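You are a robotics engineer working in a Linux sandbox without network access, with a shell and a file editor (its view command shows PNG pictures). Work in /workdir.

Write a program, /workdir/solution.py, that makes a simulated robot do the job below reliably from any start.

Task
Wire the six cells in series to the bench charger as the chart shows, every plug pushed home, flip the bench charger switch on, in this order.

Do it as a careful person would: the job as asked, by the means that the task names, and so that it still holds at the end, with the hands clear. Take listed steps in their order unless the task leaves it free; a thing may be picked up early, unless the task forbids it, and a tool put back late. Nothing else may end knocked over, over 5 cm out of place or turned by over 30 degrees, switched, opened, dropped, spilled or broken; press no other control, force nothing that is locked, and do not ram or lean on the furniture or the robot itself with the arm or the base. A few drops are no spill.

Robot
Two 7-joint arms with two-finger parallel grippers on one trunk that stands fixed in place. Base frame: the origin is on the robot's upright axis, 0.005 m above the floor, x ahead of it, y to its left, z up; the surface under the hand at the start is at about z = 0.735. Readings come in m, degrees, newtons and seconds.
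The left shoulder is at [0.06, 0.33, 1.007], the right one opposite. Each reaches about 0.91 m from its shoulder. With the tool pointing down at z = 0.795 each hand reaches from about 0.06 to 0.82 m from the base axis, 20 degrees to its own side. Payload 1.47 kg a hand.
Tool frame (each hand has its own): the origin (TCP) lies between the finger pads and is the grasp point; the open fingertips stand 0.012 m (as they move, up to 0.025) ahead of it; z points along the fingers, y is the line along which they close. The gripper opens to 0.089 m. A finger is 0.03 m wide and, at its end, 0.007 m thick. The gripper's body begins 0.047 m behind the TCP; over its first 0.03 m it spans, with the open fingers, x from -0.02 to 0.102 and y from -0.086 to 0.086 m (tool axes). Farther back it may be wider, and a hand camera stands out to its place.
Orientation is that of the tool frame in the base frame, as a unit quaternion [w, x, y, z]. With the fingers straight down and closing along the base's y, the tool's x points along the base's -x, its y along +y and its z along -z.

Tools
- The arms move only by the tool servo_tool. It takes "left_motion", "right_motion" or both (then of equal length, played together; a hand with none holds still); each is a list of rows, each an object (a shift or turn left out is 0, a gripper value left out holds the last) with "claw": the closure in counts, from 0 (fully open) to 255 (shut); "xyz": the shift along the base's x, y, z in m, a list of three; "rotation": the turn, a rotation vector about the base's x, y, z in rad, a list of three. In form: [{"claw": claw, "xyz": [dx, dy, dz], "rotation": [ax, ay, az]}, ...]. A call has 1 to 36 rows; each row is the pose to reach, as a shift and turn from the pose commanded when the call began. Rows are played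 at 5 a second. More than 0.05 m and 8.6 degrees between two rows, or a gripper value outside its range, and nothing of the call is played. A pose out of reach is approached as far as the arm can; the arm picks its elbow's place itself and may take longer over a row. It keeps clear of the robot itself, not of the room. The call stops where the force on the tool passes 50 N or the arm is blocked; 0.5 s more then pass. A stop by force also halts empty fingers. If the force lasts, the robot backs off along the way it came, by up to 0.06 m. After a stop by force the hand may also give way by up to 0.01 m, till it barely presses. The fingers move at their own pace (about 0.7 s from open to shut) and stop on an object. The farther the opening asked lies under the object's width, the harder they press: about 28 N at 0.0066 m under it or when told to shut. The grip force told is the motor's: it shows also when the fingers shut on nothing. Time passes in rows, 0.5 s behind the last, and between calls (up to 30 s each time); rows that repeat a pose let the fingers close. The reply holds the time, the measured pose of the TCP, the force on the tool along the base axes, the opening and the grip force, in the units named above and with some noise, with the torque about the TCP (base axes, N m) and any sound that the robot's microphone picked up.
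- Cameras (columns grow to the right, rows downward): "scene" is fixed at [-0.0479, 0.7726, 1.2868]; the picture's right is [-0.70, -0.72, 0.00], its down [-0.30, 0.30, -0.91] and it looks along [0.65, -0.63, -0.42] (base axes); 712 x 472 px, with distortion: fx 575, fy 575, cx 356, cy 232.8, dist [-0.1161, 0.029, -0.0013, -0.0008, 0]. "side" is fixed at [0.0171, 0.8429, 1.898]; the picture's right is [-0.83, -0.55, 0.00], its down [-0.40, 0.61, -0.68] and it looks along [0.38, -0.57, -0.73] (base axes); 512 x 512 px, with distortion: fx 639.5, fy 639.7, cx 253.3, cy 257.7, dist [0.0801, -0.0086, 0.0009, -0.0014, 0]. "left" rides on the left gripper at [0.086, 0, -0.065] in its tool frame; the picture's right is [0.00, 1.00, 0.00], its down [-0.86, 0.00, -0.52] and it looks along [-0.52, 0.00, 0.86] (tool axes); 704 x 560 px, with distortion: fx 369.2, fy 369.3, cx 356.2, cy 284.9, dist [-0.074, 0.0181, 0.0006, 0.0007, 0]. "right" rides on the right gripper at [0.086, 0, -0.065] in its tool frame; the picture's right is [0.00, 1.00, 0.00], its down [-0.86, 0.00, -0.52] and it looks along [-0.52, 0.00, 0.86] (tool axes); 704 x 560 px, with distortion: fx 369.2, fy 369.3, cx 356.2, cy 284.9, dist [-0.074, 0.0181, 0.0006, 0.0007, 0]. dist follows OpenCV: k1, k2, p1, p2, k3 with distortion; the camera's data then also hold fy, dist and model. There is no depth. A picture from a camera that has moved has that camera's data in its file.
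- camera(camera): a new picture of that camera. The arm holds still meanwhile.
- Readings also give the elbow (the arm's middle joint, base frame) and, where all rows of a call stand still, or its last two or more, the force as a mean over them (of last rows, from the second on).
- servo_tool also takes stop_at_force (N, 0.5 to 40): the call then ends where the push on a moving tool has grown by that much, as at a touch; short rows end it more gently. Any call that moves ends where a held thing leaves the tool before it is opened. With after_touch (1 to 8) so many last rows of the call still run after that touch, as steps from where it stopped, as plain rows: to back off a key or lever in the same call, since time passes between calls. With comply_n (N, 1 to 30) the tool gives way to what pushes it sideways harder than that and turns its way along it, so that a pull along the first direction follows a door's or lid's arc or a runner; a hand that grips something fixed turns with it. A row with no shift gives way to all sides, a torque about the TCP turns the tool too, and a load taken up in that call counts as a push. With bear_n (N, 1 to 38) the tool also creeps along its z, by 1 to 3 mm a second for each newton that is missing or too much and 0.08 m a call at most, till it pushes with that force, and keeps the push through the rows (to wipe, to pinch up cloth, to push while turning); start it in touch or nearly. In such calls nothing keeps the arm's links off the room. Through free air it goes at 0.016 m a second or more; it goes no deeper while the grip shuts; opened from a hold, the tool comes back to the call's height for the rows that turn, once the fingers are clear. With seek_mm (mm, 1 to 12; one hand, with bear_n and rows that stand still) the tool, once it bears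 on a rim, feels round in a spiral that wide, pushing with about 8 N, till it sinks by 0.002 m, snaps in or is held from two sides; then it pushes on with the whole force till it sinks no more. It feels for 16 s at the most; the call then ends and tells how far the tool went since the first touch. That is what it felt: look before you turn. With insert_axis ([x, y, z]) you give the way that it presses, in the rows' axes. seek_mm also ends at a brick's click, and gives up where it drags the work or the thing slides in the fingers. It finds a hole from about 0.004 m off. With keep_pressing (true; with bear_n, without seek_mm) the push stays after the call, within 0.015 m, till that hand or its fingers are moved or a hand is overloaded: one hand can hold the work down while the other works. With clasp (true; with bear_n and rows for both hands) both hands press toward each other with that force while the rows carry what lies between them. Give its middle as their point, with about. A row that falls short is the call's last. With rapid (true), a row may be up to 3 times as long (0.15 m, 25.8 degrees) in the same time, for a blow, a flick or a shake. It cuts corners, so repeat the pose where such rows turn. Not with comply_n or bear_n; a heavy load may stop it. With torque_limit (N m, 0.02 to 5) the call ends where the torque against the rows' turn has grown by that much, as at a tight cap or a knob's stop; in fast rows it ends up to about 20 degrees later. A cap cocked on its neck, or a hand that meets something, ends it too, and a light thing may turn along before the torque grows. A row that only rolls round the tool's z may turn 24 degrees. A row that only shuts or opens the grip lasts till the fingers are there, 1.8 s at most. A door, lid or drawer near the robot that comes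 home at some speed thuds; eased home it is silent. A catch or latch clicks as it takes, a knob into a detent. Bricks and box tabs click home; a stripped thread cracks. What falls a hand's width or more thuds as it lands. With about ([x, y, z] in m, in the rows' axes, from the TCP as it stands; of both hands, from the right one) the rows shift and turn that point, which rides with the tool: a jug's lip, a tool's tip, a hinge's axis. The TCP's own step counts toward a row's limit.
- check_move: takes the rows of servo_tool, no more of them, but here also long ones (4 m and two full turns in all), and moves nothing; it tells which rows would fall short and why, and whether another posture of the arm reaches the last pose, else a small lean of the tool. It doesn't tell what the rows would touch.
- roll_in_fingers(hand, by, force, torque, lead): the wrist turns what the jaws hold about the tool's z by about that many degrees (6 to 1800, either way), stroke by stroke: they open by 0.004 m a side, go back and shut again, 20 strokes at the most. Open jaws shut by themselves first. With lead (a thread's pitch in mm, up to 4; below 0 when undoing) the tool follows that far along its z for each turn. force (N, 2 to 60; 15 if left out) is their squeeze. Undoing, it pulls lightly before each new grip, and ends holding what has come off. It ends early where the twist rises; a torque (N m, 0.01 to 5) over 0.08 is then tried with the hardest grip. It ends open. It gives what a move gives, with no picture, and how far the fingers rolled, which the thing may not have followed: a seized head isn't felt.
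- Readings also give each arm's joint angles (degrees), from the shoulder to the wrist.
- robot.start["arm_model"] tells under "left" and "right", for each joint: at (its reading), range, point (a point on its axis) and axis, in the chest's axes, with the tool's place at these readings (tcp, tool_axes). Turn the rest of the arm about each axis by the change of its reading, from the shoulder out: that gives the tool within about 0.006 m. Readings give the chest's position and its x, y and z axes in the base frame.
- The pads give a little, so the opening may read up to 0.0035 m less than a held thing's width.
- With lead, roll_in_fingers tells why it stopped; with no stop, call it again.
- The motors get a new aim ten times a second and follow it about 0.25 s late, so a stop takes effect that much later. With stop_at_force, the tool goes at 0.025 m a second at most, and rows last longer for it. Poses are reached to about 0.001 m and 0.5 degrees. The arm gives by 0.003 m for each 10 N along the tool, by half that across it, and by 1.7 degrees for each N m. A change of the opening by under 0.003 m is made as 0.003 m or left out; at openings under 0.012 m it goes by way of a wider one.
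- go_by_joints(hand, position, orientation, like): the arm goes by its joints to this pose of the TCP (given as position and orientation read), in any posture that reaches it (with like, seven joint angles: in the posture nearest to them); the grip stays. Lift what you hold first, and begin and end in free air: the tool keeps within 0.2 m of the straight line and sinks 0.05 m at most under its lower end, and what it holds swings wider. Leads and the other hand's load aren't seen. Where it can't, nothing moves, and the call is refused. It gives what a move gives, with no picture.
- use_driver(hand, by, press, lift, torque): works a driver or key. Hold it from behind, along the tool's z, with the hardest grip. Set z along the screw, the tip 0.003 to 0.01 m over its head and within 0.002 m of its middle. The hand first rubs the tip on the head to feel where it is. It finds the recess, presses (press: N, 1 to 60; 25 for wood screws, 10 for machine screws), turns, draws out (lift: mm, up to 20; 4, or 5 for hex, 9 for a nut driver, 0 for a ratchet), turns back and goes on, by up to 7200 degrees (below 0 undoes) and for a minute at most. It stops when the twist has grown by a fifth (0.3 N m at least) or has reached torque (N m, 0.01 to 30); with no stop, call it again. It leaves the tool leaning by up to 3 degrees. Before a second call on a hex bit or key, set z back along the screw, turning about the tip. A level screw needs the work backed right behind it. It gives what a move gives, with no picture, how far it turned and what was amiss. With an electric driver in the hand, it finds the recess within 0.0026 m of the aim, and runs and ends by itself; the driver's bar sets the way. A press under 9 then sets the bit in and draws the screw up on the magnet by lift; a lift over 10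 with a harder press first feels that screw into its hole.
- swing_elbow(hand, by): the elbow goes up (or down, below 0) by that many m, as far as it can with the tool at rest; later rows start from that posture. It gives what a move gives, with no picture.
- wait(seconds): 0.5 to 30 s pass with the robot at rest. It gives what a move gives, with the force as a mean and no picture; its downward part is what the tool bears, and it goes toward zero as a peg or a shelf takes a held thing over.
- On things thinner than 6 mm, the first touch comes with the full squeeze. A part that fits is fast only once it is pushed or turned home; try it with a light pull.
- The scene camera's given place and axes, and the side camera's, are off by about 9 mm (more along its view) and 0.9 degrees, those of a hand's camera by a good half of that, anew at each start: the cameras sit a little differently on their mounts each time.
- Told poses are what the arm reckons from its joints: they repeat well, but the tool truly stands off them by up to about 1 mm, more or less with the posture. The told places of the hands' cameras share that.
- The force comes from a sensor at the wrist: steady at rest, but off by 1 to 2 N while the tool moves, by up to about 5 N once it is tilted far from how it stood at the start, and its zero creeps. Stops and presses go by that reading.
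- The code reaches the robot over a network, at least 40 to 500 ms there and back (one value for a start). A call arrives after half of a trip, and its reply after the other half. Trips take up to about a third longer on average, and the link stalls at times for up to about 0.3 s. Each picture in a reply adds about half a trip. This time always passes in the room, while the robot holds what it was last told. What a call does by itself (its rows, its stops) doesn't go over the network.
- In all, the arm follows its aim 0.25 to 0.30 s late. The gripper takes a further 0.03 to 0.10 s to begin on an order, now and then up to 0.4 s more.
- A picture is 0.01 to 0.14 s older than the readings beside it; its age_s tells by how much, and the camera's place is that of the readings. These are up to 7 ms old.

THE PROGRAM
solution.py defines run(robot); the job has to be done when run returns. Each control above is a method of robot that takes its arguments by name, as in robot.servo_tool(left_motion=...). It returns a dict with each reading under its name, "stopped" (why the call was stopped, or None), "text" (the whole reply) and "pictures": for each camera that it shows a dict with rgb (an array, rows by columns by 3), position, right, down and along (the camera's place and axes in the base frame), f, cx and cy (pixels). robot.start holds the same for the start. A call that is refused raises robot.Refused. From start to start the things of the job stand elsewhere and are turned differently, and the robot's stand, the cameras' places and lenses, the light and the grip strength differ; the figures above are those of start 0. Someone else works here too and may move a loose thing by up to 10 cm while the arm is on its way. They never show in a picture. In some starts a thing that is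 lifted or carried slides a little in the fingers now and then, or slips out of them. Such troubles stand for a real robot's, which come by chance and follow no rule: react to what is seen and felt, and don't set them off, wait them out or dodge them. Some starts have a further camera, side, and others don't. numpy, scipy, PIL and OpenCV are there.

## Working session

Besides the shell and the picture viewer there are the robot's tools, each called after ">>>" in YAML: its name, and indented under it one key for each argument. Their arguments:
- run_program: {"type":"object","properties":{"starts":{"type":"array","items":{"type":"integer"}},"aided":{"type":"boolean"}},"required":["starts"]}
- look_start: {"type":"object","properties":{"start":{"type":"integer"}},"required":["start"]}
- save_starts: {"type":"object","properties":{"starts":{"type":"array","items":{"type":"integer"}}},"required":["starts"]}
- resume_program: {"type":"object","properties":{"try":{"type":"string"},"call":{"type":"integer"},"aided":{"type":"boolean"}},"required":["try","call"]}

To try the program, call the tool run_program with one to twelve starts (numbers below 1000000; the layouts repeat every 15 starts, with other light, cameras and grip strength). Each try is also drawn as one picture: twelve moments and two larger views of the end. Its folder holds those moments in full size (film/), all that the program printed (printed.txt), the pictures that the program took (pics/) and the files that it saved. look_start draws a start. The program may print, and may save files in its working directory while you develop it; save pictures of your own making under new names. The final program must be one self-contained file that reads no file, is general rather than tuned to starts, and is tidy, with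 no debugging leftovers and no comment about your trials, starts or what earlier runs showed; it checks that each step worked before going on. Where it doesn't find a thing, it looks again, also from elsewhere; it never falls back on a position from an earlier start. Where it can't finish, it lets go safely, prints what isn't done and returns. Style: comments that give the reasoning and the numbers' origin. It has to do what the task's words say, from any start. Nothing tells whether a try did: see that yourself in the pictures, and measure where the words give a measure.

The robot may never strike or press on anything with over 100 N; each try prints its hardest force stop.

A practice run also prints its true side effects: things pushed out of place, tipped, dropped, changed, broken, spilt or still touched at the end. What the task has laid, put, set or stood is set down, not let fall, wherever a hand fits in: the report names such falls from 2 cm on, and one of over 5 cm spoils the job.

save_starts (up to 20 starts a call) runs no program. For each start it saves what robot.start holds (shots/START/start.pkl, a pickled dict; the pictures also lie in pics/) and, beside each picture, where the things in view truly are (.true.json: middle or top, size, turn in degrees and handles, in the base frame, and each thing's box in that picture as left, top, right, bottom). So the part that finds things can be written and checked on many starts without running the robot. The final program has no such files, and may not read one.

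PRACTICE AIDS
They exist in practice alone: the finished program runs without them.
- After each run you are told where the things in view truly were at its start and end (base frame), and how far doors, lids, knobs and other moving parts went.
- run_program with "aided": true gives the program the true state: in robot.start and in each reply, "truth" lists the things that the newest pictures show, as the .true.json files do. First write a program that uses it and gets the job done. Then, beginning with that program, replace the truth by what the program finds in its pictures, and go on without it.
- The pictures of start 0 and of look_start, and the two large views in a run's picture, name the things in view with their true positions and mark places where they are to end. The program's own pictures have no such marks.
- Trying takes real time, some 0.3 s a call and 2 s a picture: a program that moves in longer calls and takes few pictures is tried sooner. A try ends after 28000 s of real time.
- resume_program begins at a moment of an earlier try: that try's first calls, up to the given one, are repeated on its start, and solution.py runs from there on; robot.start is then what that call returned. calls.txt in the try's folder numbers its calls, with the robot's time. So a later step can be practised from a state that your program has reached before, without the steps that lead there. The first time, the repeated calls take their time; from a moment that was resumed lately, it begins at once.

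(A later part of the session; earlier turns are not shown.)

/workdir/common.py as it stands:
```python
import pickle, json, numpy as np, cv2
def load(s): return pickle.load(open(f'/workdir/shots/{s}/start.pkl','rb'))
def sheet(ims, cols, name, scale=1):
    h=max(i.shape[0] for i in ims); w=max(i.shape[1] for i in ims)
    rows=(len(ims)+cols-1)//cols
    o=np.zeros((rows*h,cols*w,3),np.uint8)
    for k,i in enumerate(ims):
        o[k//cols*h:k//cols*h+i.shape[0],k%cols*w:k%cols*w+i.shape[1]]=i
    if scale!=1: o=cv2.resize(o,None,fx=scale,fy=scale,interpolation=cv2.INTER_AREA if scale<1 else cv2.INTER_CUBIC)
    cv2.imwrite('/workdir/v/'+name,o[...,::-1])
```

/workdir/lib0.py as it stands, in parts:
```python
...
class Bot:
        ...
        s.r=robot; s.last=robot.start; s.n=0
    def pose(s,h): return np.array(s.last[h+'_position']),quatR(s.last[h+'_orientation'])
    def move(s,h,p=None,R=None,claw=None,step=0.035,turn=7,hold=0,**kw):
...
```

>>> run_program:
  starts: [0]
  aided: true

```text
start 0: the program ran to its end; ended at 45 s after 30 calls; force stops 0; side effects: st link1 b is still touched; picture: runs/003_start0/film.png
truly, at the start (base frame, m): blue lead middle [0.474, 0.168, 0.738]; blue plug middle [0.409, 0.222, 0.741], turned -115.0 degrees; blue plug middle [0.391, 0.184, 0.741], turned -115.0 degrees; blue lead middle [0.584, 0.35, 0.738]; blue plug middle [0.517, 0.402, 0.741], turned -113.0 degrees; blue plug middle [0.501, 0.363, 0.741], turned -113.0 degrees; blue lead middle [0.672, 0.424, 0.738]; blue plug middle [0.612, 0.484, 0.741], turned -120.0 degrees; blue plug middle [0.591, 0.447, 0.741], turned -120.0 degrees; blue lead middle [0.816, 0.338, 0.738]; blue plug middle [0.732, 0.326, 0.741], turned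 -67.0 degrees; blue plug middle [0.748, 0.288, 0.741], turned -67.0 degrees; blue lead middle [0.833, 0.4, 0.738]; blue plug middle [0.763, 0.444, 0.741], turned -109.0 degrees; blue plug middle [0.748, 0.405, 0.741], turned -105.0 degrees; red lead middle [0.566, -0.226, 0.737]
truly, at the end (base frame, m): blue lead middle [0.456, 0.147, 0.994]; blue plug middle [0.464, 0.168, 0.864], turned 103.0 degrees; blue plug middle [0.391, 0.184, 1.078], turned -115.0 degrees; blue lead middle [0.584, 0.35, 0.738]; blue plug middle [0.517, 0.402, 0.741], turned -113.0 degrees; blue plug middle [0.501, 0.363, 0.741], turned -113.0 degrees; blue lead middle [0.672, 0.424, 0.738]; blue plug middle [0.612, 0.484, 0.741], turned -120.0 degrees; blue plug middle [0.591, 0.447, 0.741], turned -120.0 degrees; blue lead middle [0.816, 0.338, 0.738]; blue plug middle [0.732, 0.326, 0.741], turned -67.0 degrees; blue plug middle [0.748, 0.288, 0.741], turned -67.0 degrees; blue lead middle [0.833, 0.4, 0.738]; blue plug middle [0.763, 0.444, 0.741], turned -109.0 degrees; blue plug middle [0.748, 0.405, 0.741], turned -105.0 degrees; red lead middle [0.566, -0.226, 0.737]
e [] 3.3s
pic 9 right ['stopped', 'text', 'taken', 'truth', 'pictures'] 1.3s
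left t 41.1 to [0.4  0.18 1.1 ] at [0.4004, 0.1795, 1.0998] rerr 0.4 F [0.4, 0.2, -0.6] op 0.012 28.4 [17.3, -20.2, 5.4, 115.2, 1.7, 85.1, -3.1] None [] 6.0s
pic 10 right ['stopped', 'text', 'taken', 'truth', 'pictures'] 1.8s
[{'name': 'blue lead', 'centre': [0.454, 0.155, 0.995], 'corners': [[0.415, 0.173, 1.078], [0.466, 0.135, 0.999], [0.468, 0.14, 0.978], [0.451, 0.184, 0.897]], 'top_z': 1.078}, {'name': 'blue plug', 'centre': [0.445, 0.192, 0.871], 'size': [0.012, 0.012, 0.058], 'yaw': 115.0, 'tilt': 20, 'foot_top_z': [0.842, 0.901]}, {'name': 'blue plug', 'centre': [0.391, 0.184, 1.078], 'size': [0.012, 0.012, 0.058], 'yaw': -115.0, 'tilt': 90, 'foot_top_z': [1.072, 1.084]}]
pic 11 right ['stopped', 'text', 'taken', 'truth', 'pictures'] 1.9s
[{'name': 'blue lead', 'centre': [0.455, 0.151, 0.994], 'corners': [[0.415, 0.173, 1.078], [0.466, 0.131, 0.995], [0.468, 0.137, 0.975], [0.415, 0.173, 1.078]], 'top_z': 1.078}, {'name': 'blue plug', 'centre': [0.457, 0.179, 0.867], 'size': [0.012, 0.012, 0.058], 'yaw': 108.0, 'tilt': 14, 'foot_top_z': [0.837, 0.896]}, {'name': 'blue plug', 'centre': [0.391, 0.184, 1.078], 'size': [0.012, 0.012, 0.058], 'yaw': -115.0, 'tilt': 90, 'foot_top_z': [1.072, 1.084]}]
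pic 12 right ['stopped', 'text', 'taken', 'truth', 'pictures'] 1.8s
[{'name': 'blue lead', 'centre': [0.456, 0.149, 0.994], 'corners': [[0.415, 0.173, 1.078], [0.466, 0.129, 0.996], [0.468, 0.136, 0.971], [0.415, 0.173, 1.078]], 'top_z': 1.078}, {'name': 'blue plug', 'centre': [0.461, 0.173, 0.865], 'size': [0.012, 0.012, 0.058], 'yaw': 106.0, 'tilt': 12, 'foot_top_z': [0.836, 0.895]}, {'name': 'blue plug', 'centre': [0.391, 0.184, 1.078], 'size': [0.012, 0.012, 0.058], 'yaw': -115.0, 'tilt': 90, 'foot_top_z': [1.072, 1.084]}]
pic 13 right ['stopped', 'text', 'taken', 'truth', 'pictures'] 1.8s
[{'name': 'blue lead', 'centre': [0.456, 0.148, 0.994], 'corners': [[0.415, 0.173, 1.078], [0.465, 0.128, 0.996], [0.468, 0.135, 0.971], [0.415, 0.173, 1.078]], 'top_z': 1.078}, {'name': 'blue plug', 'centre': [0.463, 0.17, 0.865], 'size': [0.012, 0.012, 0.058], 'yaw': 104.0, 'tilt': 10, 'foot_top_z': [0.835, 0.895]}, {'name': 'blue plug', 'centre': [0.391, 0.184, 1.078], 'size': [0.012, 0.012, 0.058], 'yaw': -115.0, 'tilt': 90, 'foot_top_z': [1.072, 1.084]}]
pic 14 scene ['stopped', 'text', 'taken', 'truth', 'pictures'] 1.8s
pic 15 left ['stopped', 'text', 'taken', 'truth', 'pictures'] 1.5s
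```

```bash
cd /workdir; ls runs/003_start0 runs/003_start0/pics; cut -c1-260 runs/003_start0/printed.txt; cut -c1-200 runs/003_start0/calls.txt | head -8; python3 -c "
from common import *
import glob
F=sorted(glob.glob('runs/003_start0/p0*.pkl'))
I=[list(pickle.load(open(f,'rb'))['pictures'].values())[0]['rgb'] for f in F]
sheet(I[:4],2,'a.png',1.3)
sheet([I[k] for k in (4,5,6,7,8,12)],3,'b.png',0.9)
"
```

```text
runs/003_start0:
calls.txt
film
film.png
p001_right.pkl
p002_right.pkl
p003_right.pkl
p004_right.pkl
p005_left.pkl
p006_left.pkl
p007_right.pkl
p008_left.pkl
p009_right.pkl
p010_right.pkl
p011_right.pkl
p012_right.pkl
p013_right.pkl
p014_scene.pkl
p015_left.pkl
pics
printed.txt
solution.py

runs/003_start0/pics:
000_left.json
000_left.png
000_right.json
000_right.png
000_scene.json
000_scene.png
000_side.json
000_side.png
005_right.json
005_right.png
008_right.json
008_right.png
010_right.json
010_right.png
013_right.json
013_right.png
018_left.json
018_left.png
020_left.json
020_left.png
024_right.json
024_right.png
027_left.json
027_left.png
029_right.json
029_right.png
032_right.json
032_right.png
033_right.json
033_right.png
034_right.json
034_right.png
035_right.json
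035_right.png
036_scene.json
036_scene.png
037_left.json
037_left.png
left t 3.4 to [0.35 0.35 1.1 ] at [0.3497, 0.3504, 1.1002] rerr 0.3 F [0.1, 0.1, 0.0] op 0.0888 0.0 [23.1, -38.3, -17.8, 126.4, -10.7, 90.6, -81.0] None [] 2.5s
right t 7.0 to [ 0.4 -0.1  1.1] at [0.4003, -0.1001, 1.1002] rerr 0.3 F [0.2, 0.2, 0.1] op 0.0888 0.0 [26.3, -12.8, 6.6, 108.4, 1.7, 84.4, -57.4] None [] 2.6s
right t 10.7 to [ 0.5  -0.02  1.05] at [0.5001, -0.0191, 1.0503] rerr 0.3 F [1.0, 0.2, 0.0] op 0.0888 0.1 [18.6, -2.9, 21.7, 113.3, -19.1, 51.8, 49.2] None [] 2.9s
pic 1 right ['stopped', 'text', 'taken', 'truth', 'pictures'] 1.1s
taken
[{'name': 'blue lead', 'centre': [0.474, 0.168, 0.738], 'corners': [[0.415, 0.173, 0.741], [0.498, 0.136, 0.737], [0.517, 0.162, 0.737], [0.433, 0.211, 0.741]], 'top_z': 0.741}, {'name': 'blue plug', 'centre': [0.409, 0.222, 0.741], 'size': [0.012, 0.012, 0.05
right t 13.2 to [0.58 0.05 0.95] at [0.5799, 0.0488, 0.9499] rerr 0.4 F [1.0, 0.4, 0.0] op 0.0888 0.1 [24.1, 20.9, 18.7, 102.3, -42.4, 40.5, 68.7] None [] 1.4s
pic 2 right ['stopped', 'text', 'taken', 'truth', 'pictures'] 1.2s
right t 15.7 to [ 0.56 -0.12  0.92] at [0.5597, -0.1198, 0.92] rerr 0.3 F [1.2, 0.0, -0.4] op 0.0888 0.0 [10.5, 3.5, 13.2, 131.5, -38.2, 20.3, 56.8] None [] 1.5s
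pic 3 right ['stopped', 'text', 'taken', 'truth', 'pictures'] 0.9s
right t 18.6 to [ 0.45 -0.08  0.85] at [0.4496, -0.0795, 0.8493] rerr 0.2 F [1.6, -0.7, -1.5] op 0.0 22.5 [28.0, 8.1, 22.9, 151.1, -120.8, 60.1, 158.7] None [] 1.9s
pic 4 right ['stopped', 'text', 'taken', 'truth', 'pictures'] 1.2s
right t 21.1 to [ 0.4  -0.1   0.95] at [0.4004, -0.1005, 0.9505] rerr 0.4 F [1.7, -0.2, -1.1] op 0.0888 0.1 [30.5, -23.5, 22.9, 160.9, -101.6, 43.9, 139.8] None [] 1.7s
right t 24.9 to [0.38 0.   0.9 ] at [0.3927, -0.0736, 0.9426] rerr 64.7 F [1.6, 0.1, -1.3] op 0.0888 0.1 [100.8, -38.6, -52.5, 167.4, -131.2, 64.1, 130.0] stopped in row 4 (right hand): the arm was blocked (forearm on something outside); the commanded pose is 
left t 27.9 to [0.4  0.18 0.85] at [0.4004, 0.1802, 0.8494] rerr 0.2 F [0.2, -0.3, -0.2] op 0.0367 0.0 [18.4, -7.7, 5.5, 146.7, 0.9, 41.0, -1.9] None [] 2.6s
pic 5 left ['stopped', 'text', 'taken', 'truth', 'pictures'] 1.0s
left t 29.8 to [0.4  0.18 0.78] at [0.3993, 0.1795, 0.7808] rerr 0.3 F [0.0, 0.2, 0.3] op 0.0367 0.0 [18.1, 3.4, 5.7, 149.2, -0.8, 27.5, -0.7] None [] 1.2s
pic 6 left ['stopped', 'text', 'taken', 'truth', 'pictures'] 1.0s
left t 32.6 to [0.4  0.18 0.74] at [0.4002, 0.1802, 0.7588] rerr 0.1 F [-0.4, 0.4, 1.6] op 0.0367 0.0 [18.0, 7.6, 5.4, 149.4, -1.9, 23.1, 0.0] stopped in row 2 (left hand): the force on the tool changed by as much as was asked; the commanded pose now lies on t
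left t 33.7 to [0.4002 0.1802 0.7628] at [0.4004, 0.1804, 0.7627] rerr 0.1 F [0.2, -0.1, -0.3] op 0.0367 0.0 [18.0, 6.8, 5.5, 149.4, -1.7, 23.9, -0.1] None [] 0.9s
pic 7 right ['stopped', 'text', 'taken', 'truth', 'pictures'] 1.2s
left t 35.9 to [0.4004 0.1804 0.7627] at [0.4005, 0.1803, 0.7626] rerr 0.5 F [0.4, 0.0, -0.2] op 0.012 28.4 [18.0, 6.9, 5.5, 149.4, -1.7, 23.9, 0.4] None [] 1.7s
pic 8 left ['stopped', 'text', 'taken', 'truth', 'pictures'] 1.4s
left t 38.1 to [0.4  0.18 0.85] at [0.3996, 0.1799, 0.85] rerr 0.4 F [0.2, -0.1, 0.0] op 0.012 27.9 [17.8, -8.1, 6.1, 147.2, 1.6, 40.6, -2.6] None [] 3.3s
pic 9 right ['stopped', 'text', 'taken', 'truth', 'pictures'] 1.3s
left t 41.1 to [0.4  0.18 1.1 ] at [0.4004, 0.1795, 1.0998] rerr 0.4 F [0.4, 0.2, -0.6] op 0.012 28.4 [17.3, -20.2, 5.4, 115.2, 1.7, 85.1, -3.1] None [] 6.0s
pic 10 right ['stopped', 'text', 'taken', 'truth', 'pictures'] 1.8s
[{'name': 'blue lead', 'centre': [0.454, 0.155, 0.995], 'corners': [[0.415, 0.173, 1.078], [0.466, 0.135, 0.999], [0.468, 0.14, 0.978], [0.451, 0.184, 0.897]], 'top_z': 1.078}, {'name': 'blue plug', 'centre': [0.445, 0.192, 0.871], 'size': [0.012, 0.012, 0.058
pic 11 right ['stopped', 'text', 'taken', 'truth', 'pictures'] 1.9s
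[{'name': 'blue lead', 'centre': [0.455, 0.151, 0.994], 'corners': [[0.415, 0.173, 1.078], [0.466, 0.131, 0.995], [0.468, 0.137, 0.975], [0.415, 0.173, 1.078]], 'top_z': 1.078}, {'name': 'blue plug', 'centre': [0.457, 0.179, 0.867], 'size': [0.012, 0.012, 0.05
pic 12 right ['stopped', 'text', 'taken', 'truth', 'pictures'] 1.8s
[{'name': 'blue lead', 'centre': [0.456, 0.149, 0.994], 'corners': [[0.415, 0.173, 1.078], [0.466, 0.129, 0.996], [0.468, 0.136, 0.971], [0.415, 0.173, 1.078]], 'top_z': 1.078}, {'name': 'blue plug', 'centre': [0.461, 0.173, 0.865], 'size': [0.012, 0.012, 0.05
pic 13 right ['stopped', 'text', 'taken', 'truth', 'pictures'] 1.8s
[{'name': 'blue lead', 'centre': [0.456, 0.148, 0.994], 'corners': [[0.415, 0.173, 1.078], [0.465, 0.128, 0.996], [0.468, 0.135, 0.971], [0.415, 0.173, 1.078]], 'top_z': 1.078}, {'name': 'blue plug', 'centre': [0.463, 0.17, 0.865], 'size': [0.012, 0.012, 0.058
pic 14 scene ['stopped', 'text', 'taken', 'truth', 'pictures'] 1.8s
pic 15 left ['stopped', 'text', 'taken', 'truth', 'pictures'] 1.5s
1 3.4 s servo_tool
2 7.0 s servo_tool
3 10.7 s servo_tool
4 11.1 s camera
5 13.2 s servo_tool
6 13.6 s camera
7 15.7 s servo_tool
8 16.1 s camera
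```

View /workdir/v/a.png

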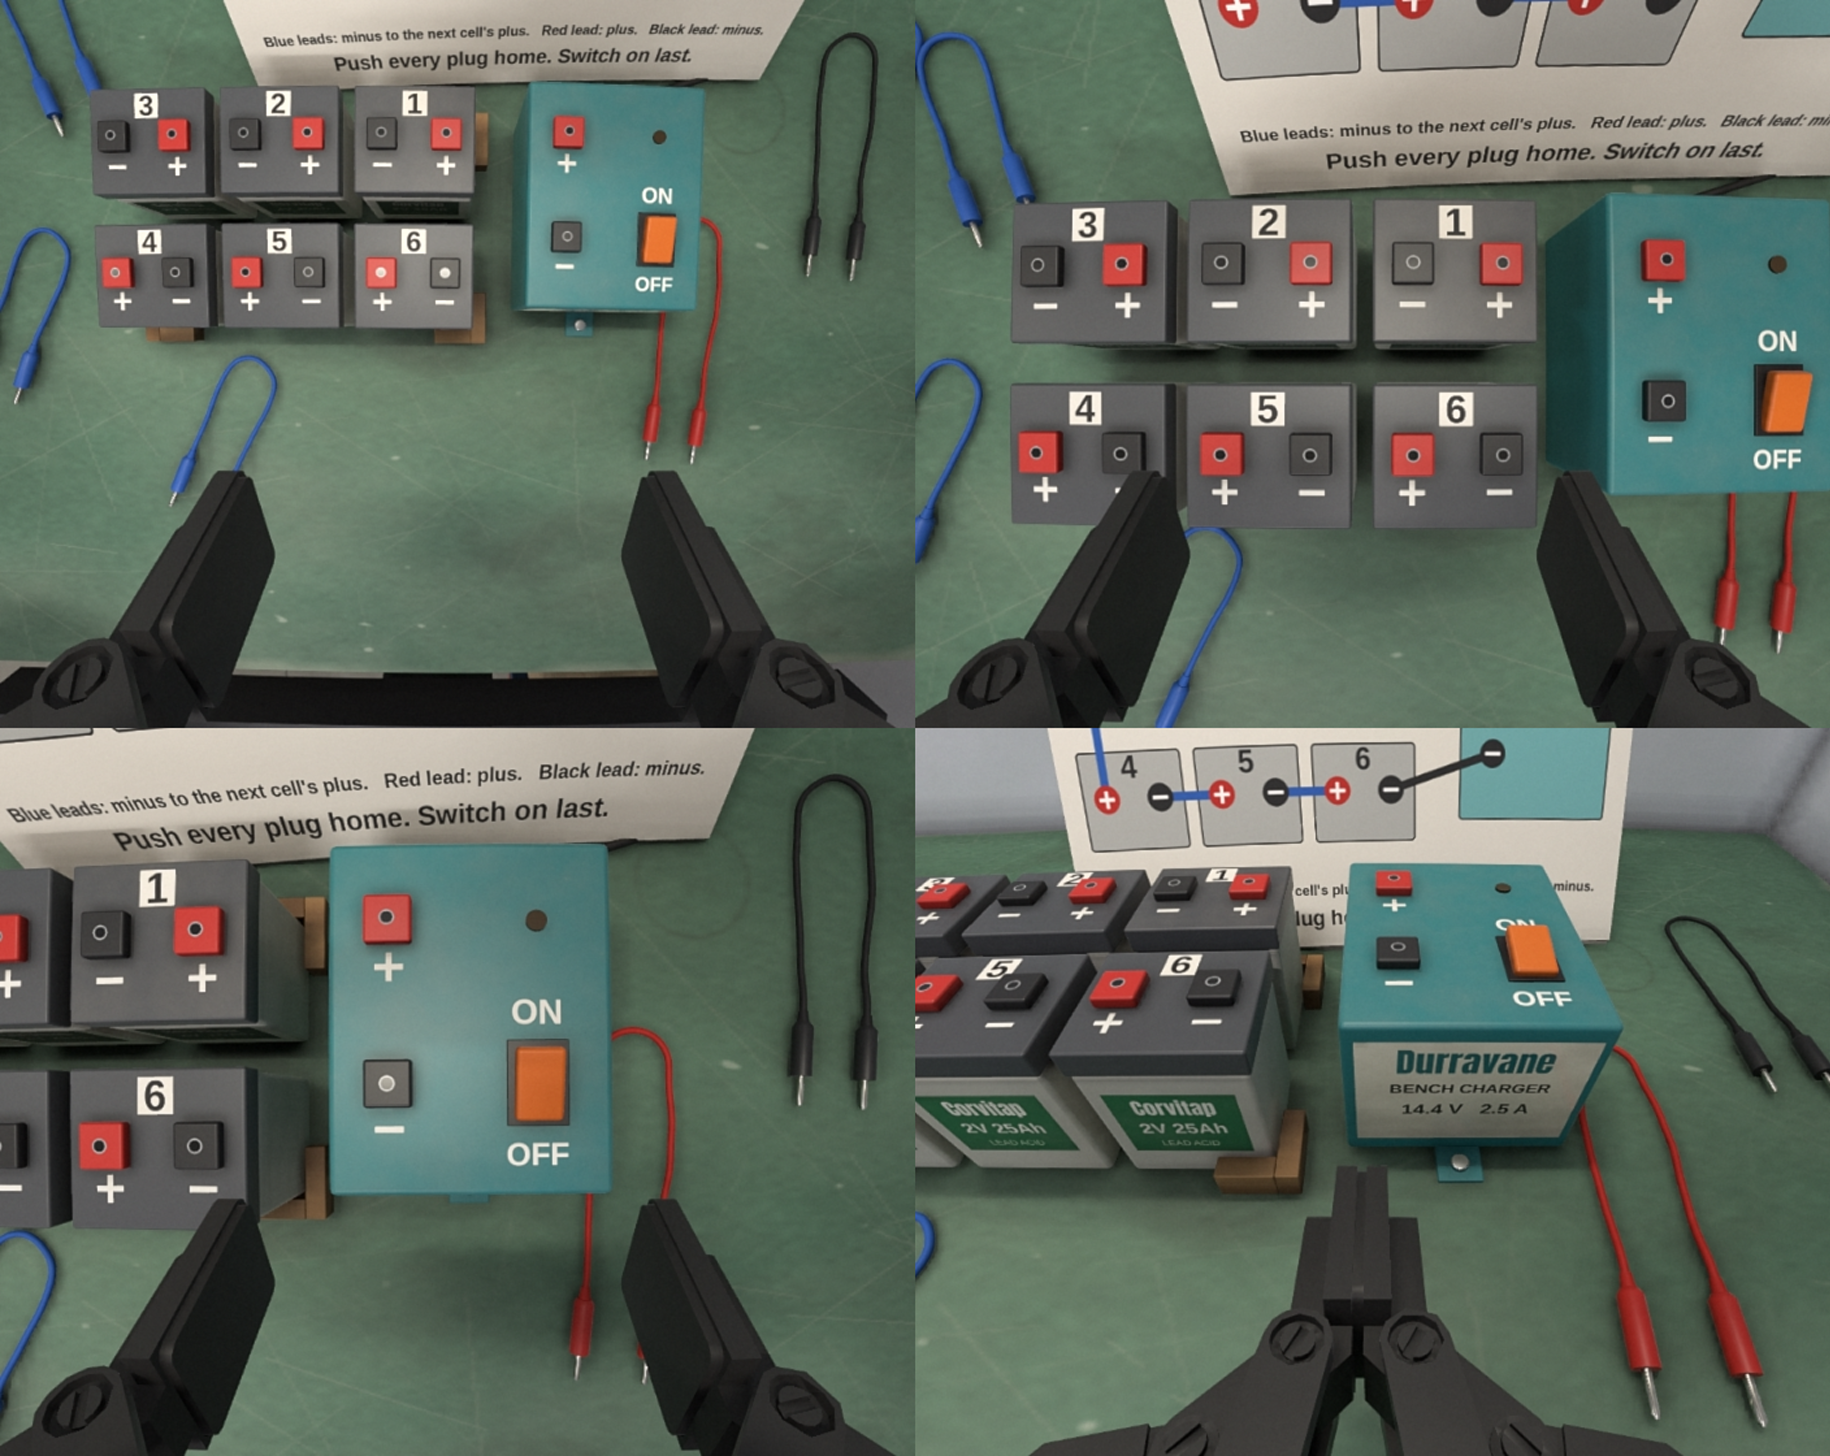

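View /workdir/v/b.png

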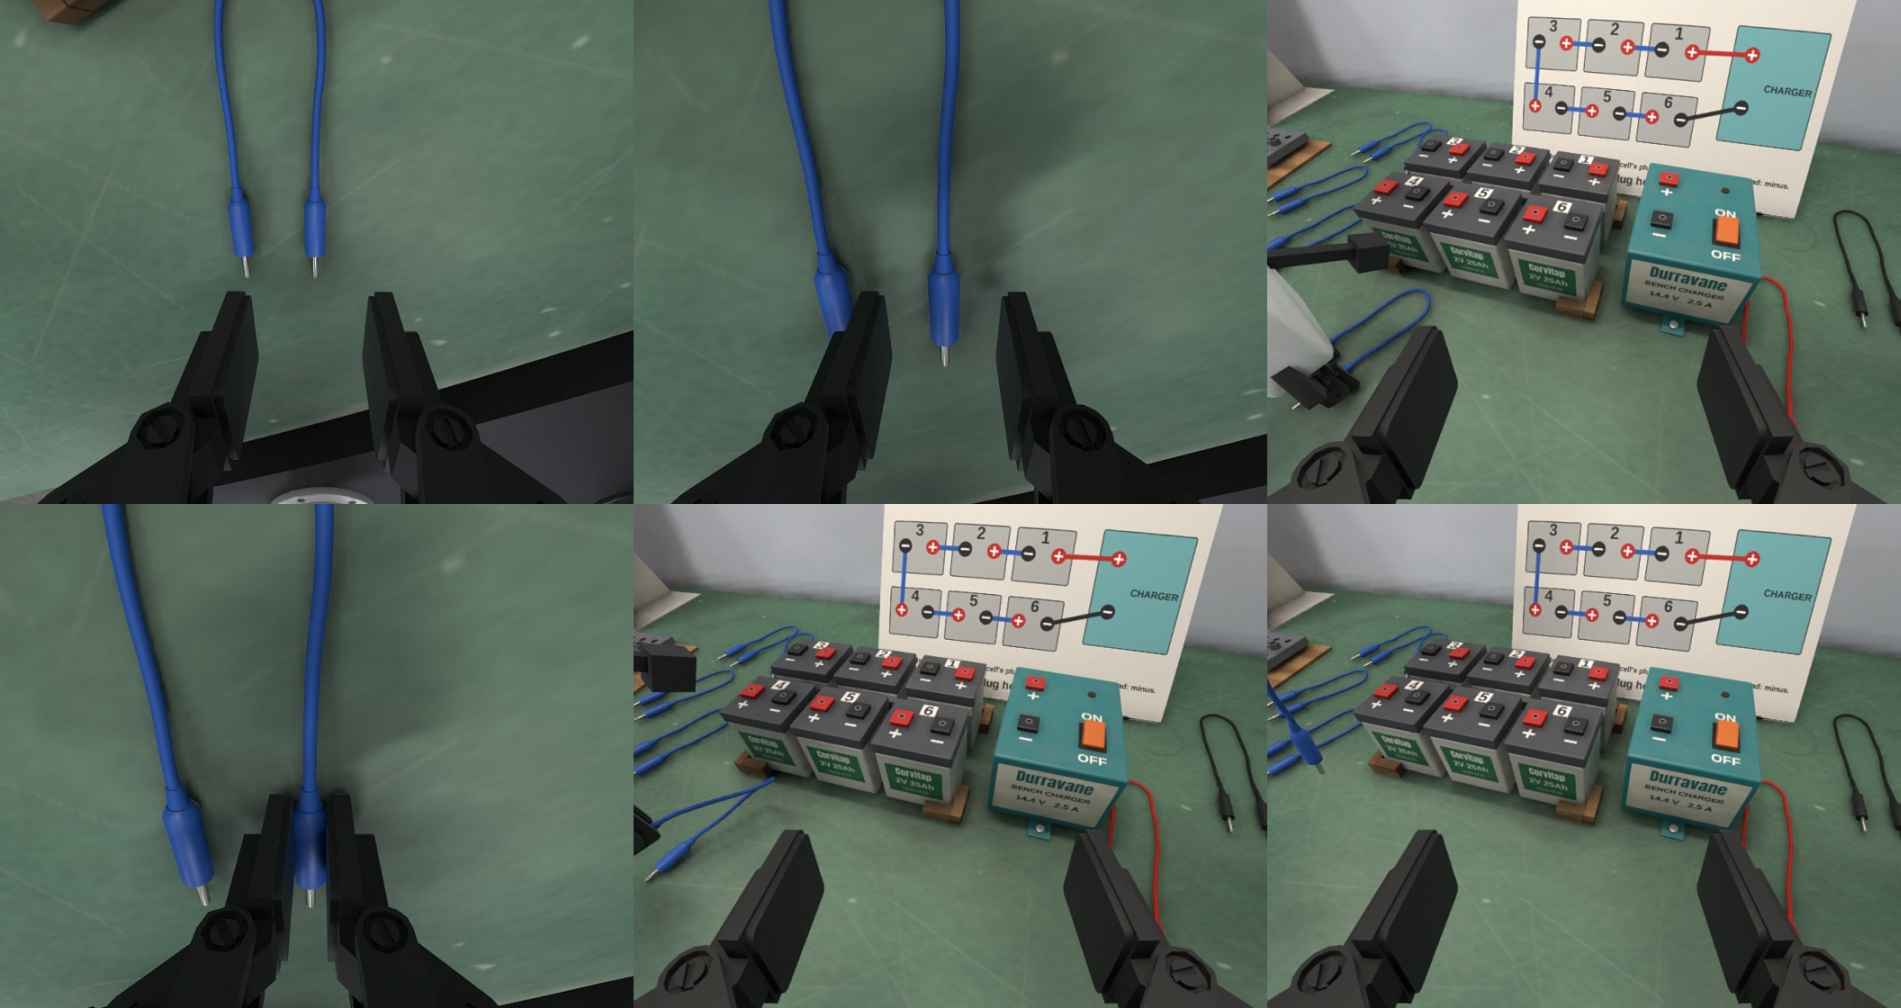

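View /workdir/runs/003_start0/film.png

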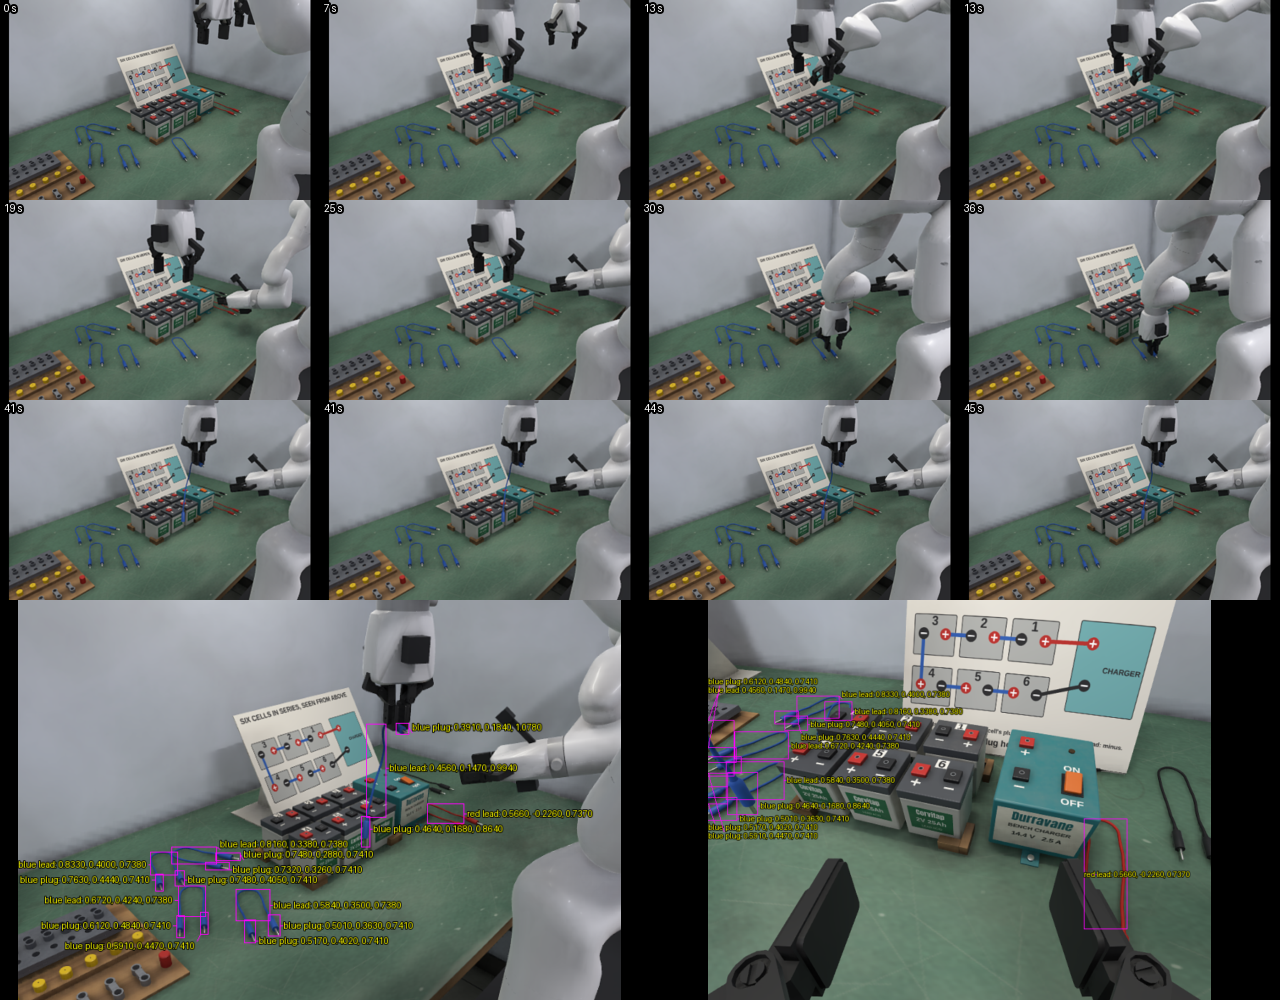

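```bash
cd /workdir; grep -o "stopped in row.*" runs/003_start0/printed.txt; cat >> common.py <<'E'
from scipy.spatial.transform import Rotation as Rot
def K(p): return np.array([[p['f'],0,p['cx']],[0,p.get('fy',p['f']),p['cy']],[0,0,1.]])
def CR(p): return np.array([p['right'],p['down'],p['along']]).T
def rays(p,uv):
    n=cv2.undistortPoints(np.array(uv,float).reshape(-1,1,2),K(p),np.array(p['dist'])).reshape(-1,2)
    d=np.c_[n,np.ones(len(n))]@CR(p).T
    return d/np.linalg.norm(d,axis=1)[:,None]
def proj(p,X):
    c=(np.array(X,float).reshape(-1,3)-p['position'])@CR(p)
    x=c[:,0]/c[:,2];y=c[:,1]/c[:,2];k1,k2,p1,p2,k3=p['dist'];r=x*x+y*y;g=1+k1*r+k2*r*r
    uv=np.c_[p['f']*(x*g+2*p1*x*y+p2*(r+2*x*x))+p['cx'],p['fy']*(y*g+p1*(r+2*y*y)+2*p2*x*y)+p['cy']]
    uv[(c[:,2]<0.01)|(r>3)]=-1e4
    return uv
def onz(p,uv,z):
    d=rays(p,uv);return p['position']+d*((z-p['position'][2])/d[:,2])[:,None]
def tri(obs):
    A=0;b=0
    for p,uv in obs:
        d=rays(p,uv)[0];M=np.eye(3)-np.outer(d,d);A=A+M;b=b+M@p['position']
    return np.linalg.solve(A,b)
def ortho(p,z,x0,x1,y0,y1,res):
    xs=np.arange(x1,x0,-res);ys=np.arange(y1,y0,-res)
    X,Y=np.meshgrid(xs,ys,indexing='ij')
    uv=proj(p,np.c_[X.ravel(),Y.ravel(),np.full(X.size,z)]).reshape(*X.shape,2).astype(np.float32)
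    return cv2.remap(p['rgb'],uv[...,0],uv[...,1],cv2.INTER_LINEAR)
def pk(f): return list(pickle.load(open(f,'rb'))['pictures'].values())[0]
np.set_printoptions(precision=4,suppress=True,linewidth=160)
E
python3 - <<'E'
from common import *
P=[pk(f'runs/003_start0/p00{i}_right.pkl') for i in (1,2,3,4)]
def a(k,u,v): return (P[k],[(u-915.2*(k%2))/1.3,(v-728*(k//2))/1.3])
pts={'3-':[a(0,110,134),a(1,1037,265)],'3+':[a(0,171,134),a(1,1121,264)],'2-':[a(0,243,132),a(1,1221,262),a(3,1020,888)],'2+':[a(0,307,132),a(1,1310,262)],'1-':[a(0,381,132),a(1,1413,262),a(2,100,932),a(3,1175,883)],'1+':[a(0,446,132),a(1,1502,262),a(2,195,929),a(3,1249,881)],
'4+':[a(0,115,272),a(1,1036,453)],'4-':[a(0,175,272),a(1,1120,454)],'5+':[a(0,245,272),a(1,1220,455)],'5-':[a(0,308,272),a(1,1310,455),a(3,1012,985)],'6+':[a(0,381,272),a(1,1413,456),a(2,99,1146),a(3,1117,983)],'6-':[a(0,445,272),a(1,1503,455),a(2,195,1146),a(3,1213,981)],
'c+':[a(0,569,130),a(1,1666,259),a(2,386,917),a(3,1395,877)],'c-':[a(0,567,236),a(1,1668,401),a(2,387,1083),a(3,1398,946)],
'lamp':[a(0,659,137),a(1,1777,264),a(2,536,920),a(3,1503,888)],
'chg fl':[a(0,527,309),a(1,1610,492),a(2,331,1193),a(3,1340,1025)],
'chg br':[a(0,705,88),a(2,607,845),a(3,1542,864)],
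'sw far l':[a(2,517,1047),a(3,1507,926),a(1,1766,371)],'sw far r':[a(2,565,1047),a(3,1548,926),a(1,1812,373)],'sw near l':[a(2,515,1121),a(3,1512,976),a(1,1761,432)],
'cell6 fr':[a(0,472,329),a(1,1536,526),a(3,1281,1053)],
'chart bl':[a(0,259,87),a(1,1231,195)],'chart br':[a(0,760,78),a(2,711,838),a(3,1610,939)]}
for k,o in pts.items(): print(k,tri(o))
ims=[]
for s in range(15):
    S=load(s); T=json.load(open(f'shots/{s}/pics/000_scene.true.json'))['things']
    z=min(t['foot_top_z'][0] for t in T if 'foot_top_z' in t)
    o=ortho(S['pictures']['scene'],z,0.0,1.15,-0.75,0.75,0.0025)
    o2=ortho(S['pictures']['right'],z,0.0,1.15,-0.75,0.75,0.0025)
    if S['pictures']['scene']['position'][2]<1.7: o[:,280:]=o2[:,280:]
    for y in np.arange(-0.7,0.71,0.1): cv2.line(o,(int((0.75-y)/0.0025),0),(int((0.75-y)/0.0025),12 if abs(abs(y)-.5)>.01 and abs(y)>.01 else 460),(255,255,0),1)
    for x in (0.5,): cv2.line(o,(0,int((1.15-x)/0.0025)),(600,int((1.15-x)/0.0025)),(255,255,0),1)
    cv2.putText(o,f'{s} {z}',(5,450),0,0.7,(255,255,0),2)
    ims.append(o)
sheet(ims,4,'a.png',0.82)
E
```

```text
stopped in row 4 (right hand): the arm was blocked (forearm on something outside); the commanded pose is now the measured one [] 2.9s
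stopped in row 2 (left hand): the force on the tool changed by as much as was asked; the commanded pose now lies on the row's line, as far along as the tool got [] 2.0s
3- [0.6713 0.2163 0.8222]
3+ [0.6724 0.1764 0.8172]
2- [0.6703 0.1221 0.8272]
2+ [0.6714 0.0817 0.8218]
1- [0.6703 0.0323 0.8273]
1+ [ 0.6705 -0.0092  0.8274]
4+ [0.5795 0.2147 0.8243]
4- [0.5795 0.1729 0.8228]
5+ [0.5797 0.1241 0.8228]
5- [0.5806 0.0796 0.8284]
6+ [0.5806 0.0318 0.8284]
6- [ 0.581  -0.01    0.8284]
c+ [ 0.6736 -0.0887  0.8274]
c- [ 0.606  -0.089   0.8283]
lamp [ 0.6738 -0.15    0.822 ]
chg fl [ 0.5601 -0.0647  0.8217]
chg br [ 0.7065 -0.1803  0.8217]
sw far l [ 0.6211 -0.1403  0.8289]
sw far r [ 0.6203 -0.1599  0.8312]
sw near l [ 0.5911 -0.1399  0.8239]
cell6 fr [ 0.5454 -0.0333  0.8177]
chart bl [0.7249 0.1365 0.7674]
chart br [ 0.7567 -0.2693  0.7391]
```

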